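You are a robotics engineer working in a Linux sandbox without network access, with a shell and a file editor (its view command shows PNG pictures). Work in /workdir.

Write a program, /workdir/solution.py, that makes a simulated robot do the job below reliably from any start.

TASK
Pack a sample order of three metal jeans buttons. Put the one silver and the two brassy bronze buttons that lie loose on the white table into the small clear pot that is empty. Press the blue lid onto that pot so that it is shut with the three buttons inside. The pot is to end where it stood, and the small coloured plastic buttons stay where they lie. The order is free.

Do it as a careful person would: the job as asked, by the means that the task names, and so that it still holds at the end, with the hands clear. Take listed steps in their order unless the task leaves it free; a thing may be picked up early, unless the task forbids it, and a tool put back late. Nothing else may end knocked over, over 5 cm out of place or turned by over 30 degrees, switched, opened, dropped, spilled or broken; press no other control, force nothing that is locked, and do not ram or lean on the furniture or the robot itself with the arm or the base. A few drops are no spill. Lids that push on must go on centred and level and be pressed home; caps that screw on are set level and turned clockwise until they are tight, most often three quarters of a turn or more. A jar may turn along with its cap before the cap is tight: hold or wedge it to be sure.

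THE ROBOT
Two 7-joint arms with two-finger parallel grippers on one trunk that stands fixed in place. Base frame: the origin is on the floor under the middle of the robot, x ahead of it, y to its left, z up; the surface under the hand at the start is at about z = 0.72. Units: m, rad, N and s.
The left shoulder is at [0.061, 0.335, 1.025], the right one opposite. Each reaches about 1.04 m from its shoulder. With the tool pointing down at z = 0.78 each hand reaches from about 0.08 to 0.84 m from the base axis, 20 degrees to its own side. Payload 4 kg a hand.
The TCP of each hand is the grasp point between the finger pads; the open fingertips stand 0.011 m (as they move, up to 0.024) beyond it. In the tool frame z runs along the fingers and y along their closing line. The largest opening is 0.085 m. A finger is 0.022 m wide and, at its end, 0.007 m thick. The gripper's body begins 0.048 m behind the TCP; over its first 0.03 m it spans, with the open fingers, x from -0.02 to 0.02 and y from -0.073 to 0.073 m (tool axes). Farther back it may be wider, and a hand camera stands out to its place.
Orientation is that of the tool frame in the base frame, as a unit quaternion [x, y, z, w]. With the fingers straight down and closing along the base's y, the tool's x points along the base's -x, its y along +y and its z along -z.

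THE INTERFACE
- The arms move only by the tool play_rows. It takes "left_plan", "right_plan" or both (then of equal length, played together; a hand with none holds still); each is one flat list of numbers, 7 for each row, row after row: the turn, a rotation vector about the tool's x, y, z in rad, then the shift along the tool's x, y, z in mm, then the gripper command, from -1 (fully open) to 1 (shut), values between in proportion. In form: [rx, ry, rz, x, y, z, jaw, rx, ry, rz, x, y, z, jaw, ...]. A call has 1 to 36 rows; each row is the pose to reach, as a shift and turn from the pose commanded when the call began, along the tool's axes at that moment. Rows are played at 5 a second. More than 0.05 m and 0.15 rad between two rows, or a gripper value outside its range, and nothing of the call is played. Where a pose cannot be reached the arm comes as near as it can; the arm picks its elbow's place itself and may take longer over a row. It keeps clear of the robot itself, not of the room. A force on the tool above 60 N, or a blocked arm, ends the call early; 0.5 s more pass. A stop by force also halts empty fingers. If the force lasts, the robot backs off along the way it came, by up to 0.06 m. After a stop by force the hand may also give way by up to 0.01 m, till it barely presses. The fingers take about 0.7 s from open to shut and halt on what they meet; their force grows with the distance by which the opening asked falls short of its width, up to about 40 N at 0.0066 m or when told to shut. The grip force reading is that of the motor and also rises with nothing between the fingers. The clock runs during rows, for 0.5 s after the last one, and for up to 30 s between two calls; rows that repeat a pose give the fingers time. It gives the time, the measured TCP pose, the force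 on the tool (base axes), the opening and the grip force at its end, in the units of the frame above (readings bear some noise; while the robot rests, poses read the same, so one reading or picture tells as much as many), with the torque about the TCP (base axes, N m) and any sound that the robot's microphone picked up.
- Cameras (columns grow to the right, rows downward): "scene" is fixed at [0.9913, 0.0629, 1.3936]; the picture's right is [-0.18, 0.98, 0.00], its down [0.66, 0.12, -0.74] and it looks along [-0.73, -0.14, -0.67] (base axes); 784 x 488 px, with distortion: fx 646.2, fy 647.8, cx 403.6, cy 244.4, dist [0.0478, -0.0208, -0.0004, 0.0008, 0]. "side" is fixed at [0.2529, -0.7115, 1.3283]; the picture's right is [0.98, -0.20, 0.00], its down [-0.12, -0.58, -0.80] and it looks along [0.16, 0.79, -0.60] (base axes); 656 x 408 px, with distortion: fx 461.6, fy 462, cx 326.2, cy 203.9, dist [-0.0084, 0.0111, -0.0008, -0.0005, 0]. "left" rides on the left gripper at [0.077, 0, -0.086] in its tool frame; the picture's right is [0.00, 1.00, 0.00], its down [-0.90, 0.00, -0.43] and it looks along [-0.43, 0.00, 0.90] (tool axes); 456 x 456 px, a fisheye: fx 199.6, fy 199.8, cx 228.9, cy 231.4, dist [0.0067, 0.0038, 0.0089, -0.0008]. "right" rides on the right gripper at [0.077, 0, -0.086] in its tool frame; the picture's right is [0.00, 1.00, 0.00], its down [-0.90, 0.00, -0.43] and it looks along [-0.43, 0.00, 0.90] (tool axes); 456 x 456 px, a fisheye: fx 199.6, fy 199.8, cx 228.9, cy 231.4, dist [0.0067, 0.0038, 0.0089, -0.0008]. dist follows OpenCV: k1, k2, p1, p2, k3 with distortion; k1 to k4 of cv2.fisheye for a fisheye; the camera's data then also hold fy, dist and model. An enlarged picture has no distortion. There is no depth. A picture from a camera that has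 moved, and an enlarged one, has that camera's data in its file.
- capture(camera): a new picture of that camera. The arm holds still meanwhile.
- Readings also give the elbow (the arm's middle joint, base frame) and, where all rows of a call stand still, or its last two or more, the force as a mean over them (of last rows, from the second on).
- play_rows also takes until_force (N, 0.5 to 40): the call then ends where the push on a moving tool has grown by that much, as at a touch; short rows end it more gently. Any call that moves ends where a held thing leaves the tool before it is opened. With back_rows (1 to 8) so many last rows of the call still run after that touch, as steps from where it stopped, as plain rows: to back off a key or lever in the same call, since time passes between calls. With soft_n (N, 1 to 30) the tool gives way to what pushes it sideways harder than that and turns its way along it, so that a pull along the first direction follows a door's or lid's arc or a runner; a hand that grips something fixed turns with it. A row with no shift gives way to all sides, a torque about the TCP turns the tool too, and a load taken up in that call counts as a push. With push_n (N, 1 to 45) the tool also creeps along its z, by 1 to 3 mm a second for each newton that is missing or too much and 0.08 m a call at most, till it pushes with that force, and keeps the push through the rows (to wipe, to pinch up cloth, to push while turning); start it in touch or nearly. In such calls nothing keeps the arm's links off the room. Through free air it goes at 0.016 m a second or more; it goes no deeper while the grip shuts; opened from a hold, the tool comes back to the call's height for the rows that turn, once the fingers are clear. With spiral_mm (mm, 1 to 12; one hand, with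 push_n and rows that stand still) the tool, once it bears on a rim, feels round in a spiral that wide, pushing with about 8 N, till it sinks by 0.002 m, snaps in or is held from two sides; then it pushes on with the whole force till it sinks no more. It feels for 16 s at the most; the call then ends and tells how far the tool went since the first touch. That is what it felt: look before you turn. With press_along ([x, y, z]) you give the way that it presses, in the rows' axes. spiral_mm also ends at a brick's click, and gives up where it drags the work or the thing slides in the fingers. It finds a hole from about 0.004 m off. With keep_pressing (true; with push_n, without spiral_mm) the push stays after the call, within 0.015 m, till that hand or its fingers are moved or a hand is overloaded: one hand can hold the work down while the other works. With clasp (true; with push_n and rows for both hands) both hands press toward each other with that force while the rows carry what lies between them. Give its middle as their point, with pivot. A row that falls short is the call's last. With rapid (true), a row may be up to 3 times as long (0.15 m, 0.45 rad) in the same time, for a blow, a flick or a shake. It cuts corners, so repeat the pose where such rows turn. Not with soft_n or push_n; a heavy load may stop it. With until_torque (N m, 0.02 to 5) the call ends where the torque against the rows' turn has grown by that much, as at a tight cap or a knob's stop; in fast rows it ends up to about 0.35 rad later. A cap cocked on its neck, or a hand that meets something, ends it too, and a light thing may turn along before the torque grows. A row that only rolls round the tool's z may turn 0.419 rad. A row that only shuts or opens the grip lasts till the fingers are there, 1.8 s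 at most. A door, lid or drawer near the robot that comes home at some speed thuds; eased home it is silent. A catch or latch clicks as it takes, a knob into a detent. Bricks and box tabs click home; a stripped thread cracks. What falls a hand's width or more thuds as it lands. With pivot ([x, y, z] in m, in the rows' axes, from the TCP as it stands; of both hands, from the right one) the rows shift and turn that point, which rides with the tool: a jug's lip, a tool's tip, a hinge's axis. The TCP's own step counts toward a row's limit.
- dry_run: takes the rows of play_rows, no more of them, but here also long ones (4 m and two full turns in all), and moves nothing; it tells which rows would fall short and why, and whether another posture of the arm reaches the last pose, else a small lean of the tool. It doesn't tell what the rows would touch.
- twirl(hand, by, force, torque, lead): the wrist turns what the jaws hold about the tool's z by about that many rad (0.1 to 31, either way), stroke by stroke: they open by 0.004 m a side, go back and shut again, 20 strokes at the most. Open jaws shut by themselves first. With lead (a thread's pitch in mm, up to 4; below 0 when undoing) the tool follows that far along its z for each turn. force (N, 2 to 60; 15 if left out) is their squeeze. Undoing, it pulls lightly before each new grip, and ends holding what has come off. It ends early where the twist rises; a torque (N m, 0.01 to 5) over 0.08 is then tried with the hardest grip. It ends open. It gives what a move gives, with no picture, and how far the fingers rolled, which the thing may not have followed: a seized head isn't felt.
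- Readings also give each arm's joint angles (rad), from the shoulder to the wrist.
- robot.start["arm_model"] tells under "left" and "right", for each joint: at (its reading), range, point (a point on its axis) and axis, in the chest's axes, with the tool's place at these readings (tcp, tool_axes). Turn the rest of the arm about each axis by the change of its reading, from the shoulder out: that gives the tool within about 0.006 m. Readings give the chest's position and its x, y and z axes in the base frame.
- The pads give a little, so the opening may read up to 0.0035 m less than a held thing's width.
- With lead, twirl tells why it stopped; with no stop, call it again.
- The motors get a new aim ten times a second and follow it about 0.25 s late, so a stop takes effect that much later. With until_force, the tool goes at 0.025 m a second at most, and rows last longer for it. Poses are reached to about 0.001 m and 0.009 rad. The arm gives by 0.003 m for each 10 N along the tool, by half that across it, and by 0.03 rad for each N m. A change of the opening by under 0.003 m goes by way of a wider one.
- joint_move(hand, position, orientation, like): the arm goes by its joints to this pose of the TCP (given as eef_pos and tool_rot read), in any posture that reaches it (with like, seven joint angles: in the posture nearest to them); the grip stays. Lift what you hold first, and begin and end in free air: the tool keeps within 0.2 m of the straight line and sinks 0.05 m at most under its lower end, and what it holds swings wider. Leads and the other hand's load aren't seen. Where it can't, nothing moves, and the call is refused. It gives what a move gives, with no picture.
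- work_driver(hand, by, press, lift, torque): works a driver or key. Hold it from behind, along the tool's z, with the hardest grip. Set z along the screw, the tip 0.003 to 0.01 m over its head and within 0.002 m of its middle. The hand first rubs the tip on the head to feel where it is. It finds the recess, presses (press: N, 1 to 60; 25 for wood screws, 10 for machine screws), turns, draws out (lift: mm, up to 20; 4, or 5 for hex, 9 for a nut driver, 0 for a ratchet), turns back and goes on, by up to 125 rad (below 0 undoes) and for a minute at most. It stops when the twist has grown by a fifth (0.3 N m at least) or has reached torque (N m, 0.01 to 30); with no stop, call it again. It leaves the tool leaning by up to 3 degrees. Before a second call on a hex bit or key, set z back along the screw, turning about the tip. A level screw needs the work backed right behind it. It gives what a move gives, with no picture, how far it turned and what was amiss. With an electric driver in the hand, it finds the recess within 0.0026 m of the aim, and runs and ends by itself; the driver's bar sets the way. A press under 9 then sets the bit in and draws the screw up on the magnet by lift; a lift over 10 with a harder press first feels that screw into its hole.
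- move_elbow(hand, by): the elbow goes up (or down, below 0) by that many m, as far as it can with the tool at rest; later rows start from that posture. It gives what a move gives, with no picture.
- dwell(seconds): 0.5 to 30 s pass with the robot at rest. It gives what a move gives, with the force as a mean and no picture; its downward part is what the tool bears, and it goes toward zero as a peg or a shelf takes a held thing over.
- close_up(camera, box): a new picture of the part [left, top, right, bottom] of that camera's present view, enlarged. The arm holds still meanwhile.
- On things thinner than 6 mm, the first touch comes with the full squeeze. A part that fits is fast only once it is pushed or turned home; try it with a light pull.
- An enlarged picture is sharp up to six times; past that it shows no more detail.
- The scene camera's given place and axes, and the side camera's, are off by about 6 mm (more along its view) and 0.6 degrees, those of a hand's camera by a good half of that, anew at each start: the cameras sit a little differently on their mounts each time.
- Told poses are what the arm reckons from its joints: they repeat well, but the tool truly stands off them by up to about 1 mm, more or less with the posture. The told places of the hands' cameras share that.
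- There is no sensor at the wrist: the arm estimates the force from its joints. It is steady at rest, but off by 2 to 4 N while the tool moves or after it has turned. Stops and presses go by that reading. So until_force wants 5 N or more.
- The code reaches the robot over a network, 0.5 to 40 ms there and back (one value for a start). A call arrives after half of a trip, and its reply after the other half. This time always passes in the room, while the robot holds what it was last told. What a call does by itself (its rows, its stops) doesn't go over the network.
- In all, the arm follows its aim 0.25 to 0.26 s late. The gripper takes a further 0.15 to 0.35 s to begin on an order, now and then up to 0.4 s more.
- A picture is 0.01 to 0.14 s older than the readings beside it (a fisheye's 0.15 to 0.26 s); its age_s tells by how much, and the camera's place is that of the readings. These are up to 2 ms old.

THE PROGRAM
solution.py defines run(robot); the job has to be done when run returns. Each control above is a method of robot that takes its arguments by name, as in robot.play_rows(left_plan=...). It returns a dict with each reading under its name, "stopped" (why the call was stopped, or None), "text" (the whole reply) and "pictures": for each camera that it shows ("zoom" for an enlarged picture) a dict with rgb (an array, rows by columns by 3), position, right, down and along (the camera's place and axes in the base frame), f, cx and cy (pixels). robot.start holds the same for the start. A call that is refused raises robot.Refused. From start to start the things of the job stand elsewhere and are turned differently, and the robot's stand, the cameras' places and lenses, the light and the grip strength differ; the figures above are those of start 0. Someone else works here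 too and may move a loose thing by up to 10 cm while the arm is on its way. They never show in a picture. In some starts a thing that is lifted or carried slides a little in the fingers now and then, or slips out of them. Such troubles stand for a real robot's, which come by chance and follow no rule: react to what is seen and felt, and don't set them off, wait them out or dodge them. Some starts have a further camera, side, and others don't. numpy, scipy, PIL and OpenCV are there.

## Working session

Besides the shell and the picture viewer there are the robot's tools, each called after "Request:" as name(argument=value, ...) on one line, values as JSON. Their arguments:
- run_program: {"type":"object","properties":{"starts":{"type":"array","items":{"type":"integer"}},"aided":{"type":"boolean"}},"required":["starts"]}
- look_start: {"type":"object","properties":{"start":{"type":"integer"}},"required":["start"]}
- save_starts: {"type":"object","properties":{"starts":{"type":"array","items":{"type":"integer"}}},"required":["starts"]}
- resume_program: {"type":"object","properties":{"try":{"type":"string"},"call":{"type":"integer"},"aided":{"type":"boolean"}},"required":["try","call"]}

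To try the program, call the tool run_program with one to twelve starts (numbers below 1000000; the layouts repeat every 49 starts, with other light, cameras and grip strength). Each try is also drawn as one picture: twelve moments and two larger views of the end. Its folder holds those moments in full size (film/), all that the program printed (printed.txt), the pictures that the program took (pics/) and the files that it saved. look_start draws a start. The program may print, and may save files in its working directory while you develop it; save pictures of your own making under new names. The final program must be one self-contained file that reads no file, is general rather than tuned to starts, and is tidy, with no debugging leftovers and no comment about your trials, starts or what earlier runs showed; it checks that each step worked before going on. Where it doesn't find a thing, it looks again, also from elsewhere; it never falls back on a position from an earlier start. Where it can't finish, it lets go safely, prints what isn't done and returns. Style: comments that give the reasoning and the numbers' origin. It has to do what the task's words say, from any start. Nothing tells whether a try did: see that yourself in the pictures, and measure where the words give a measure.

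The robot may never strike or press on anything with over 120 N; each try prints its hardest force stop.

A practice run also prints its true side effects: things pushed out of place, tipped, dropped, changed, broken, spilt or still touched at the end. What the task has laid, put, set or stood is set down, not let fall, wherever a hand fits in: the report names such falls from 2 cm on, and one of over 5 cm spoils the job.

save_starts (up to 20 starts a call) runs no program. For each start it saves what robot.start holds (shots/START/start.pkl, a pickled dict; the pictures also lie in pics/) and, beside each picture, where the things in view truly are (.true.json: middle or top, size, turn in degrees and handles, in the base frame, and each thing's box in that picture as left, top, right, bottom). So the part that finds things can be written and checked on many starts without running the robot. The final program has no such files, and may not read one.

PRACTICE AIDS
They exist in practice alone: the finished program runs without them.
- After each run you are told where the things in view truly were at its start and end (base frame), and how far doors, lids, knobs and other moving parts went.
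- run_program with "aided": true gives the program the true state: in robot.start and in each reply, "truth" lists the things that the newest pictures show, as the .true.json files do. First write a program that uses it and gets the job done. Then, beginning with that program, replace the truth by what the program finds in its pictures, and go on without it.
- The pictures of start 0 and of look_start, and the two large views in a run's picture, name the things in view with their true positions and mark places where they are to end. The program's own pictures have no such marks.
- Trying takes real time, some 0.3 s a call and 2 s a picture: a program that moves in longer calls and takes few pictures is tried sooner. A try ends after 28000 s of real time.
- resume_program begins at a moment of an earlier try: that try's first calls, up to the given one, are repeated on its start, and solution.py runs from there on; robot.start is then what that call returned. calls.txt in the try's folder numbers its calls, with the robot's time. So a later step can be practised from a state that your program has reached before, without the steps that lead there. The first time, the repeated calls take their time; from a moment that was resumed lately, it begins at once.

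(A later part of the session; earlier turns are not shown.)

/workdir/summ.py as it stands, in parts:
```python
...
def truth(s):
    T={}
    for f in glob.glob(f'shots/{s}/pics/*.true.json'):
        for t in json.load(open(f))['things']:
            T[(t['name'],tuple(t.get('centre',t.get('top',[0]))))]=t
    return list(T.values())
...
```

```bash
cd /workdir; mkdir -p src; cat > src/a_base.py <<'E'
"""Pack three metal jeans buttons into the empty clear pot and press the blue lid onto it."""
import itertools
from collections import namedtuple

import cv2
import numpy as np
from scipy import ndimage, optimize
from scipy.spatial.transform import Rotation as Rot

# ---------------------------------------------------------------- the robot (m, rad)
EZ = np.array([0.0, 0.0, 1.0])
SIDE = {"left": 1, "right": -1}
OTHER = {"left": "right", "right": "left"}
SHOULDER = {h: np.array([0.061, 0.335 * s, 1.025]) for h, s in SIDE.items()}
WRIST = np.array([0.0, 0.0, -0.31])       # wrist centre in the tool frame (arm model)
REACH = 0.69                              # shoulder to wrist; the arm is straight at 0.735
CAMERA = np.array([0.077, 0.0, -0.086])   # hand camera in the tool frame
CAMERA_AXES = np.array([[0.0, -0.903, -0.43], [1.0, 0.0, 0.0], [0.0, -0.43, 0.903]])  # right, down, along
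MAX_OPENING = 0.085
TIP = 0.0237                              # fingertips beyond the TCP, nearly shut
TIP_HALF = (0.011, 0.0042)                # half width and half thickness of the shut fingers' end
# Fingers down and camera away from the robot: the last joint is then near the middle of its range.
FORWARD = Rot.from_quat([1.0, 0.0, 0.0, 0.0])
POSTURE = [0.0, 0.4, -0.3, 1.5, 0.1, 1.3, -0.3]      # elbow up; the readings are mirrored, so it serves both arms
PARK = {h: np.array([0.36, 0.44 * s, 0.98]) for h, s in SIDE.items()}

# ---------------------------------------------------------------- the things (m)
TABLE = 0.72                              # as told; each hand feels for it before it relies on it

Pose = namedtuple("Pose", "p R")


class Trouble(Exception):
    """A step did not work out; the caller may look again and retry."""


def unit(v):
    return v / np.linalg.norm(v)


def turn(angle):
    """Rotation about the vertical."""
    return Rot.from_rotvec([0.0, 0.0, angle])


def quarter(angle):
    """The same heading of a square, within 45 degrees of zero."""
    return (angle + np.pi / 4) % (np.pi / 2) - np.pi / 4


def heading(R):
    x = R.apply([1.0, 0.0, 0.0])
    return np.arctan2(x[1], x[0])


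def chain(a, b):
    """Pose b, given in the frame a, in a's parent frame."""
    return Pose(a.p + a.R.apply(b.p), a.R * b.R)


def inverse(a):
    return Pose(-a.R.inv().apply(a.p), a.R.inv())


def between(a, b, step, step_turn=0.12):
    """Poses from a (left out) to b, no farther apart than the steps; they start and end gently."""
    rotvec = (a.R.inv() * b.R).as_rotvec()
    n = max(np.linalg.norm(b.p - a.p) / step, np.linalg.norm(rotvec) / step_turn)
    n = max(1, int(np.ceil(n * 1.25)))
    s = np.arange(1, n + 1) / n
    s = s - 0.25 * np.sin(2 * np.pi * s) / (2 * np.pi)     # steepest in the middle, by the 1.25 above
    return [Pose(a.p + (b.p - a.p) * k, a.R * Rot.from_rotvec(rotvec * k)) for k in s]


def stretch(hand, pose):
    """Distance from the shoulder to the wrist centre at this pose of the tool."""
    return np.linalg.norm(pose.p + pose.R.apply(WRIST) - SHOULDER[hand])


def leaned(hand, pose, pivot):
    """The pose, leaned about the pivot toward the shoulder by just as much as the reach needs."""
    axis = unit(np.cross(EZ, SHOULDER[hand] - pivot))
    for degrees in range(0, 46, 3):
        lean = Rot.from_rotvec(axis * np.radians(degrees))
        result = Pose(pivot + lean.apply(pose.p - pivot), lean * pose.R)
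        if stretch(hand, result) <= REACH:
            break
    return result


class Arms:
    """Moves in base coordinates. Rows count from the commanded pose, so that pose is kept here."""

    def __init__(self, robot):
        self.robot = robot
        self.reply = robot.start
        self.aim = {h: self.measured(h) for h in SIDE}
        self.jaw = {h: -1.0 for h in SIDE}
        self.sounds = []

    def measured(self, hand):
        return Pose(np.array(self.reply[hand + "_eef_pos"]), Rot.from_quat(self.reply[hand + "_tool_rot"]))

    def force(self, hand):
        return np.array(self.reply[hand + "_contact_force"])

    def opening(self, hand):
        return self.reply[hand + "_opening"]

    def set_opening(self, hand, width):
        """The opening that the next rows ask for."""
        self.jaw[hand] = float(np.clip(1 - 2 * width / MAX_OPENING, -1, 1))

    def rows(self, plans):
        args = {}
        for hand, poses in plans.items():
            back = inverse(self.aim[hand])
            steps = [chain(back, pose) for pose in poses]
            args[hand + "_plan"] = [float(x) for s in steps for x in (*s.R.as_rotvec(), *s.p * 1000, self.jaw[hand])]
        return args

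    def reachable(self, plans):
        return "fall short" not in self.robot.dry_run(**self.rows(plans))["text"]

    def play(self, plans, **options):
        """Plays poses for one hand or both. Returns True if an asked-for touch ended the call."""
        count = len(next(iter(plans.values())))
        for first in range(0, count, 36):
            part = {h: poses[first:first + 36] for h, poses in plans.items()}
            self.reply = self.robot.play_rows(**self.rows(part), **options)
            if self.reply.get("heard"):
                self.sounds.append(str(self.reply["heard"]))
            stopped = self.reply["stopped"]
            if stopped or "out of reach" in self.reply["text"]:
                self.aim.update({h: self.measured(h) for h in part})
                if stopped and "as was asked" in stopped:
                    return True
                raise Trouble(stopped or "a pose was out of reach")
            self.aim.update({h: poses[-1] for h, poses in part.items()})
        return False

    def move(self, targets, step=0.045, hold=0, **options):
        """Straight lines to the targets (by hand), then `hold` rows at rest."""
        plans = {h: between(self.aim[h], pose, step) for h, pose in targets.items()}
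        count = max(len(poses) for poses in plans.values()) + hold
        return self.play({h: poses + [poses[-1]] * (count - len(poses)) for h, poses in plans.items()}, **options)

    def travel(self, hand, pose, hold=0):
        """To a pose by way of a height where the fingers clear everything on the table (0.09 m tall at most)."""
        start, clear = self.aim[hand], TABLE + 0.14
        stops = [start, pose]
        if np.linalg.norm((pose.p - start.p)[:2]) > 0.02:
            stops[1:1] = [Pose(np.r_[s.p[:2], max(s.p[2], clear)], s.R) for s in (start, pose)]
        poses = [q for a, b in zip(stops, stops[1:]) if a is start and b is pose or np.linalg.norm(a.p - b.p) > 1e-4
                 for q in between(a, b, 0.045)]
        self.play({hand: poses + [pose] * hold})

    def rise(self, hands):
        self.move({h: Pose(np.r_[self.aim[h].p[:2], max(self.aim[h].p[2], TABLE + 0.16)], self.aim[h].R) for h in hands})

    def park(self, hand):
        """Out of the other arm's way, in the standard posture. This also makes the kept aim exact again."""
        pose = Pose(PARK[hand], FORWARD)
        if np.linalg.norm(self.aim[hand].p - pose.p) < 1e-6:
            return
        if self.aim[hand].p[2] < TABLE + 0.16:
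            self.rise([hand])
        try:
            self.reply = self.robot.joint_move(hand=hand, position=pose.p.tolist(),
                                               orientation=pose.R.as_quat().tolist(), like=POSTURE)
        except self.robot.Refused:
            self.travel(hand, pose)
            return
        arrived = np.linalg.norm(self.measured(hand).p - pose.p) < 0.003
        self.aim[hand] = pose if arrived else self.measured(hand)
E
cat > src/b_view.py <<'E'


# ---------------------------------------------------------------- pictures
class View:
    """A picture with its camera. `fix` is the camera's mounting error: a turn and a shift in its own axes."""

    def __init__(self, picture, fix=None):
        self.rgb = np.asarray(picture["rgb"])[:, :, :3].astype(np.float32)
        self.data = picture
        self.fix = np.zeros(6) if fix is None else fix

    def frame(self, fix=None):
        fix = self.fix if fix is None else fix
        axes = np.column_stack([self.data[k] for k in ("right", "down", "along")])
        return self.data["position"] + axes @ fix[3:], axes @ Rot.from_rotvec(fix[:3]).as_matrix()

    def project(self, points, fix=None):
        position, axes = self.frame(fix)
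        return pixels(self.data, (np.asarray(points) - position) @ axes)

    def sample(self, uv, image=None):
        """Colours at pixel positions; NaN outside the picture."""
        image = self.rgb if image is None else image
        grid = uv.reshape(-1, uv.shape[-2], 2).astype(np.float32)
        values = cv2.remap(image, grid[..., 0], grid[..., 1], cv2.INTER_LINEAR,
                           borderMode=cv2.BORDER_CONSTANT, borderValue=(np.nan,) * 4)
        return values.reshape(uv.shape[:-1] + image.shape[2:])


def pixels(camera, local):
    """Pixel positions of points given in the camera's axes, by OpenCV's lens models."""
    x, y, z = np.moveaxis(local, -1, 0)
    if camera.get("model") == "fisheye":
        r = np.hypot(x, y) + 1e-12
        theta = np.arctan2(r, z)
        scale = theta * np.polyval(np.r_[np.asarray(camera["dist"])[::-1], 1.0], theta ** 2) / r
        x, y = x * scale, y * scale
    else:
        z = np.maximum(z, 1e-4)
        x, y = x / z, y / z
        if camera.get("dist") is not None:
            k1, k2, p1, p2, k3 = camera["dist"]
            r2 = np.minimum(x * x + y * y, 1.5)        # the polynomial holds only inside the picture
            k = 1 + r2 * (k1 + r2 * (k2 + r2 * k3))
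            x, y = x * k + 2 * p1 * x * y + p2 * (r2 + 2 * x * x), y * k + p1 * (r2 + 2 * y * y) + 2 * p2 * x * y
    return np.stack([camera["cx"] + camera["f"] * x, camera["cy"] + camera.get("fy", camera["f"]) * y], -1)


def viewpoint(hand, target, distance, yaw=0.0, lean=(0.0, 0.0)):
    """A pose whose camera sees the target from that distance, in the part of the picture that the fingers leave free.

    The optical axis is 25 degrees off the tool's z; a ray 13 degrees off it passes well above the fingertips."""
    R = Rot.from_rotvec([*lean, 0.0]) * turn(yaw) * FORWARD
    ray = np.array([-np.sin(np.radians(13)), 0.0, np.cos(np.radians(13))])
    return leaned(hand, Pose(target - R.apply(CAMERA + distance * ray), R), target)


class Eyes:
    """Takes pictures with the hand cameras."""

    def __init__(self, arms):
        self.arms = arms
        self.fix = {h: np.zeros(6) for h in SIDE}

    def wide(self, hand):
        return View(self.arms.robot.capture(camera=hand)["pictures"][hand], self.fix[hand])

    def close(self, hand, centre, radius):
        """An enlarged picture of the level disc of that radius around the centre."""
        lens, tool = self.arms.robot.start["pictures"][hand], self.arms.measured(hand)
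        angles = np.linspace(0, 2 * np.pi, 24)
        ring = centre + radius * np.column_stack([np.cos(angles), np.sin(angles), 0 * angles])
        uv = pixels(lens, (tool.R.inv().apply(ring - tool.p) - CAMERA) @ CAMERA_AXES)
        height, width = np.shape(lens["rgb"])[:2]
        # Farther out than 0.12 of the picture from its edge, an undistorted crop would be mostly periphery.
        low = np.clip(uv.min(0), (0.12 * width, 0.12 * height), (0.8 * width, 0.8 * height))
        high = np.clip(uv.max(0), low + 24, (0.88 * width, 0.88 * height))
        reply = self.arms.robot.close_up(camera=hand, box=[int(v) for v in (*low, *high)])
        return View(reply["pictures"]["zoom"], self.fix[hand])

    def look_from(self, hand, pose, centre, radius):
        # Two rows at rest: the arm follows 0.25 s late, and the picture is up to 0.26 s old.
        self.arms.travel(hand, pose, hold=2)
        return self.close(hand, centre, radius)
E
cat > e7.py <<'E'

import pickle
def grip(side,t,l):
    u=np.array([0,side,0.]); f=np.array([1.,0,0])
    up=np.cos(l)*EZ-np.sin(l)*f; x=np.cos(l)*f+np.sin(l)*EZ
    z=-(np.sin(t)*u+np.cos(t)*up); inward=-np.cos(t)*u+np.sin(t)*up
    h0=0.0008+0.0084*np.sin(t)*np.cos(l); L=min(0.022,(0.009-h0)/max(np.sin(l),1e-3))
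    contact=u*0.05+EZ*(h0+L/2*np.sin(l))
    return Pose(contact-x*(L/2-0.011)-inward*0.0042-z*0.0237,Rot.from_matrix(np.c_[x,np.cross(z,x),z]))
def hands(G,F,gap): return {h:chain(F,Pose(G[h].p+[0,SIDE[h]*gap,0],G[h].R)) for h in SIDE}
def choose(lid,ly,pot,py):
    out=[]
    for k in range(-2,3):
        a=quarter(py)+k*np.pi/2
        if abs(a)>np.radians(68): continue
        cost=np.degrees(abs(a))**2/8; G={}; tl={}
        for h in SIDE:
            best=None
            for t in range(10,41,5):
                for l in range(0,41,5):
                    g=grip(SIDE[h],*np.radians([t,l]))
                    d=max(stretch(h,chain(Pose(c,turn(y)),g)) for c,y in((lid,ly),(np.r_[pot[:2],0.765],a)))
                    c=(t-25)**2+(l-20)**2/2+(max(0,d-0.69)*1000)**2
                    if best is None or c<best[0]: best=(c,g,(t,l,round(float(d),3)))
            cost+=best[0]; G[h]=best[1]; tl[h]=best[2]
        out.append((cost,a,G,tl))
    return sorted(out,key=lambda o:o[0])
class Spy:
    def __init__(s,r): s.r=r; s.start=r.start; s.Refused=r.Refused; s.truth={}; s.note(r.start)
    def note(s,rep):
        T=rep.get('truth') or []; s.last=T
        for n in {t['name'] for t in T}: s.truth[n]=[t for t in T if t['name']==n]
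    def __getattr__(s,n):
        def f(**k):
            rep=getattr(s.r,n)(**k); s.note(rep); return rep
        return f
def run(robot):
    robot=Spy(robot); A=Arms(robot); E=Eyes(A); D=[]
    def keep(tag,h,v): D.append(dict(tag=tag,hand=h,pic=v.data,truth=robot.last,tool=(A.measured(h).p,A.measured(h).R.as_quat()),aim=A.aim[h].p))
    def tr(n): t=robot.truth[n][0]; return np.array(t['centre']),np.radians(t['yaw'])
    try:
        for h in SIDE: A.park(h)
        for h,s in SIDE.items():
            lid,ly=tr('pot lid'); lid[2]=0.725
            for yaw,lean in ((-80,(0,0)),(0,(0.35,0)),(0,(0,0.25)),(80,(-0.3,0)),(140,(0,0)),(20,(0,-0.4))):
                keep('cal',h,E.look_from(h,viewpoint(h,lid,0.22,np.radians(yaw)*-s,lean),lid,0.085))
            for x,y in ((0.64,0.0),(0.36,0.05)) if s>0 else ((0.64,-0.25),(0.36,-0.17),(0.36,-0.42)):
                A.travel(h,Pose(np.array([x-0.077,y,0.92]),FORWARD),hold=2); keep('survey',h,E.wide(h))
            pot,py=tr('stock pot'); pot[2]=0.765
            keep('pot',h,E.look_from(h,viewpoint(h,pot,0.19),pot,0.085))
            for n in ('20 mm jeans button','17 mm bronze jeans button'):
                for t in list(robot.truth.get(n,[])):
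                    c=np.array(t['centre'])
                    if c[0]<0.65 and (c[1]>-0.1)==(s>0): keep('button',h,E.look_from(h,viewpoint(h,c,0.17),c,0.03))
            if s>0:
                for t in robot.truth.get('sorting pot',[])[:1]:
                    c=np.array(t['centre']); c[2]=0.765; keep('sorting',h,E.look_from(h,viewpoint(h,c,0.22),c,0.085))
            A.park(h)
        lid,ly=tr('pot lid'); lid[2]=0.72; ly=quarter(ly); pot,py=tr('stock pot')
        opts=choose(lid,ly,pot,py); _,a,G,tl=opts[0]; print(round(np.degrees(a)),tl)
        for h in SIDE: A.set_opening(h,0)
        F=lambda z:Pose(lid+EZ*z,turn(ly))
        A.move(hands(G,F(0.12),0.05)); A.move(hands(G,F(0.02),0.008),step=0.03); A.move(hands(G,F(0),0.008),step=0.005); A.move(hands(G,F(0),-0.004),step=0.002)
        def carry(a,b,step):
            H=[hands(G,f,-0.004) for f in between(a,b,step,0.06)+[b,b]]; A.play({h:[x[h] for x in H] for h in SIDE})
        W=Pose(np.r_[pot[:2],0.777]-turn(a).apply([0.115,0,0]),turn(a))
        carry(F(0),F(0.057),0.012); carry(F(0.057),W,0.025)
        for h in SIDE:
            keep('heldwide',h,E.wide(h)); keep('heldpot',h,E.close(h,np.r_[pot[:2],0.765],0.075)); keep('heldlid',h,E.close(h,W.p,0.075))
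        W2=Pose(np.r_[pot[:2],0.777],turn(a)); carry(W,W2,0.02)
        for h in SIDE: keep('over',h,E.close(h,W2.p,0.085))
    finally:
        pickle.dump(D,open('data.pkl','wb'))
E
cat src/a_base.py src/b_view.py e7.py > solution.py
```

```text
(no output)
```

Request:
run_program(starts=[21,1], aided=true)

```text
start 21: the program ran to its end; ended at 126 s after 67 calls; force stops 0; side effects: stock pot copper/cap is still touched; picture: runs/013_start21/film.png
truly, at the start (base frame, m): 20 mm jeans button middle [0.401, -0.293, 0.724], turned -124.0 degrees; stock pot middle [0.675, -0.325, 0.742], turned 55.0 degrees; 17 mm bronze jeans button middle [0.375, -0.138, 0.724], turned -152.0 degrees; 17 mm bronze jeans button middle [0.362, 0.037, 0.724], turned -102.0 degrees; pot lid middle [0.57, 0.1, 0.725], turned 90.0 degrees; folded cloth middle [0.638, -0.588, 0.722], its own corners [[0.762, -0.706, 0.721], [0.762, -0.463, 0.721], [0.696, -0.462, 0.722], [0.687, -0.714, 0.721]], 61% lying open
truly, at the end (base frame, m): 20 mm jeans button middle [0.401, -0.293, 0.724], turned -124.0 degrees; stock pot middle [0.675, -0.325, 0.742], turned 55.0 degrees; 17 mm bronze jeans button middle [0.375, -0.138, 0.724], turned -152.0 degrees; 17 mm bronze jeans button middle [0.362, 0.037, 0.724], turned -102.0 degrees; pot lid middle [0.676, -0.324, 0.781], turned 55.0 degrees; 13 mm shank button middle [0.75, -0.26, 0.723], turned 140.0 degrees; 14 mm shank button middle [0.84, -0.404, 0.723], turned 172.0 degrees; digital scale middle [0.915, -0.25, 0.729], turned 86.0 degrees; folded cloth middle [0.638, -0.588, 0.722], its own corners [[0.762, -0.706, 0.721], [0.762, -0.463, 0.721], [0.696, -0.462, 0.722], [0.687, -0.714, 0.721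]], 61% lying open; 20 mm bronze jeans button middle [0.837, -0.085, 0.727], turned -150.0 degrees; sorting pot middle [0.855, -0.075, 0.742], turned 84.0 degrees; 20 mm bronze jeans button middle [0.837, -0.064, 0.727], turned -98.0 degrees; 20 mm bronze jeans button middle [0.855, -0.075, 0.727], turned 104.0 degrees; 20 mm bronze jeans button middle [0.873, -0.064, 0.727], turned 12.0 degrees; 14 mm shank button middle [0.786, -0.606, 0.727], turned -129.0 degrees; marker pen middle [0.764, 0.003, 0.729], turned 80.0 degrees
-35 {'left': (25, 40, 0.694), 'right': (25, 20, 0.475)}

start 1: the program ran to its end; ended at 122 s after 67 calls; force stops 0; side effects: stock pot copper/cap is still touched; picture: runs/013_start1/film.png
truly, at the start (base frame, m): 20 mm jeans button middle [0.338, -0.119, 0.724], turned -58.0 degrees; stock pot middle [0.546, -0.133, 0.742], turned -50.0 degrees; 17 mm bronze jeans button middle [0.441, 0.014, 0.724], turned -55.0 degrees; 17 mm bronze jeans button middle [0.404, -0.247, 0.724], turned -90.0 degrees; pot lid middle [0.52, 0.15, 0.725], turned 90.0 degrees; packing slip middle [0.67, 0.145, 0.72], its own corners [[0.707, 0.093, 0.72], [0.707, 0.197, 0.72], [0.633, 0.197, 0.72], [0.633, 0.093, 0.72]], 100% lying open; marker cap middle [0.665, 0.06, 0.73], turned 80.0 degrees; marker pen middle [0.714, 0.053, 0.729], turned 80.0 degrees; ink pad middle [0.8, 0.145, 0.728], turned 90.0 degrees; 20 mm bronze jeans button middle [0.787, -0.014, 0.727], turned -98.0 degrees; 13 mm shank button middle [0.7, -0.21, 0.723], turned 140.0 degrees; folded cloth middle [0.588, -0.538, 0.722], its own corners [[0.712, -0.656, 0.721], [0.712, -0.413, 0.721], [0.646, -0.412, 0.722], [0.637, -0.664, 0.721]], 61% lying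 open; sorting pot middle [0.805, -0.025, 0.742], turned 84.0 degrees; 20 mm bronze jeans button middle [0.787, -0.036, 0.727], turned -150.0 degrees; 20 mm bronze jeans button middle [0.805, -0.025, 0.727], turned 104.0 degrees; 20 mm bronze jeans button middle [0.823, -0.014, 0.727], turned 12.0 degrees
truly, at the end (base frame, m): 20 mm jeans button middle [0.338, -0.119, 0.724], turned -58.0 degrees; stock pot middle [0.546, -0.133, 0.742], turned -50.0 degrees; 17 mm bronze jeans button middle [0.441, 0.014, 0.724], turned -55.0 degrees; 17 mm bronze jeans button middle [0.404, -0.247, 0.724], turned -90.0 degrees; pot lid middle [0.547, -0.132, 0.781], turned 131.0 degrees; 13 mm shank button middle [0.7, -0.21, 0.723], turned 140.0 degrees; marker cap middle [0.665, 0.06, 0.73], turned 80.0 degrees; 20 mm bronze jeans button middle [0.787, -0.036, 0.727], turned -150.0 degrees; marker pen middle [0.714, 0.053, 0.729], turned 80.0 degrees; 20 mm bronze jeans button middle [0.787, -0.014, 0.727], turned -98.0 degrees; 14 mm shank button middle [0.79, -0.354, 0.723], turned 172.0 degrees; sorting pot middle [0.805, -0.025, 0.742], turned 84.0 degrees; 20 mm bronze jeans button middle [0.805, -0.025, 0.727], turned 104.0 degrees; digital scale middle [0.865, -0.2, 0.729], turned 86.0 degrees; packing slip middle [0.67, 0.145, 0.72], its own corners [[0.707, 0.093, 0.72], [0.707, 0.197, 0.72], [0.633, 0.197, 0.72], [0.633, 0.093, 0.72]], 100% lying open; 20 mm bronze jeans button middle [0.823, -0.014, 0.727], turned 12.0 degrees
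40 {'left': (25, 20, 0.477), 'right': (25, 20, 0.535)}
```

```bash
cd /workdir; ls runs/013_start21; cat > showd.py <<'E'
import pickle,sys,numpy as np
from PIL import Image,ImageDraw
def sheet(ims,out,cols,w,labels=None):
    rows=(len(ims)+cols-1)//cols; W=Image.new('RGB',(cols*w,rows*w))
    for k,a in enumerate(ims):
        i=Image.fromarray(np.clip(a,0,255).astype(np.uint8)).convert('RGB'); s=w/max(i.size); i=i.resize((int(i.width*s),int(i.height*s)),Image.LANCZOS)
        if labels: ImageDraw.Draw(i).text((3,3),str(labels[k]),fill=(255,0,0))
        W.paste(i,(k%cols*w,k//cols*w))
    W.save(out)
if __name__=='__main__':
    D=pickle.load(open(sys.argv[1]+'/data.pkl','rb'))
    sheet([d['pic']['rgb'] for d in D],'v/a.png',7,260,[d['tag']+' '+d['hand'] for d in D])
E
python3 showd.py runs/013_start1
```

```text
calls.txt
data.pkl
film
film.png
pics
printed.txt
solution.py
```

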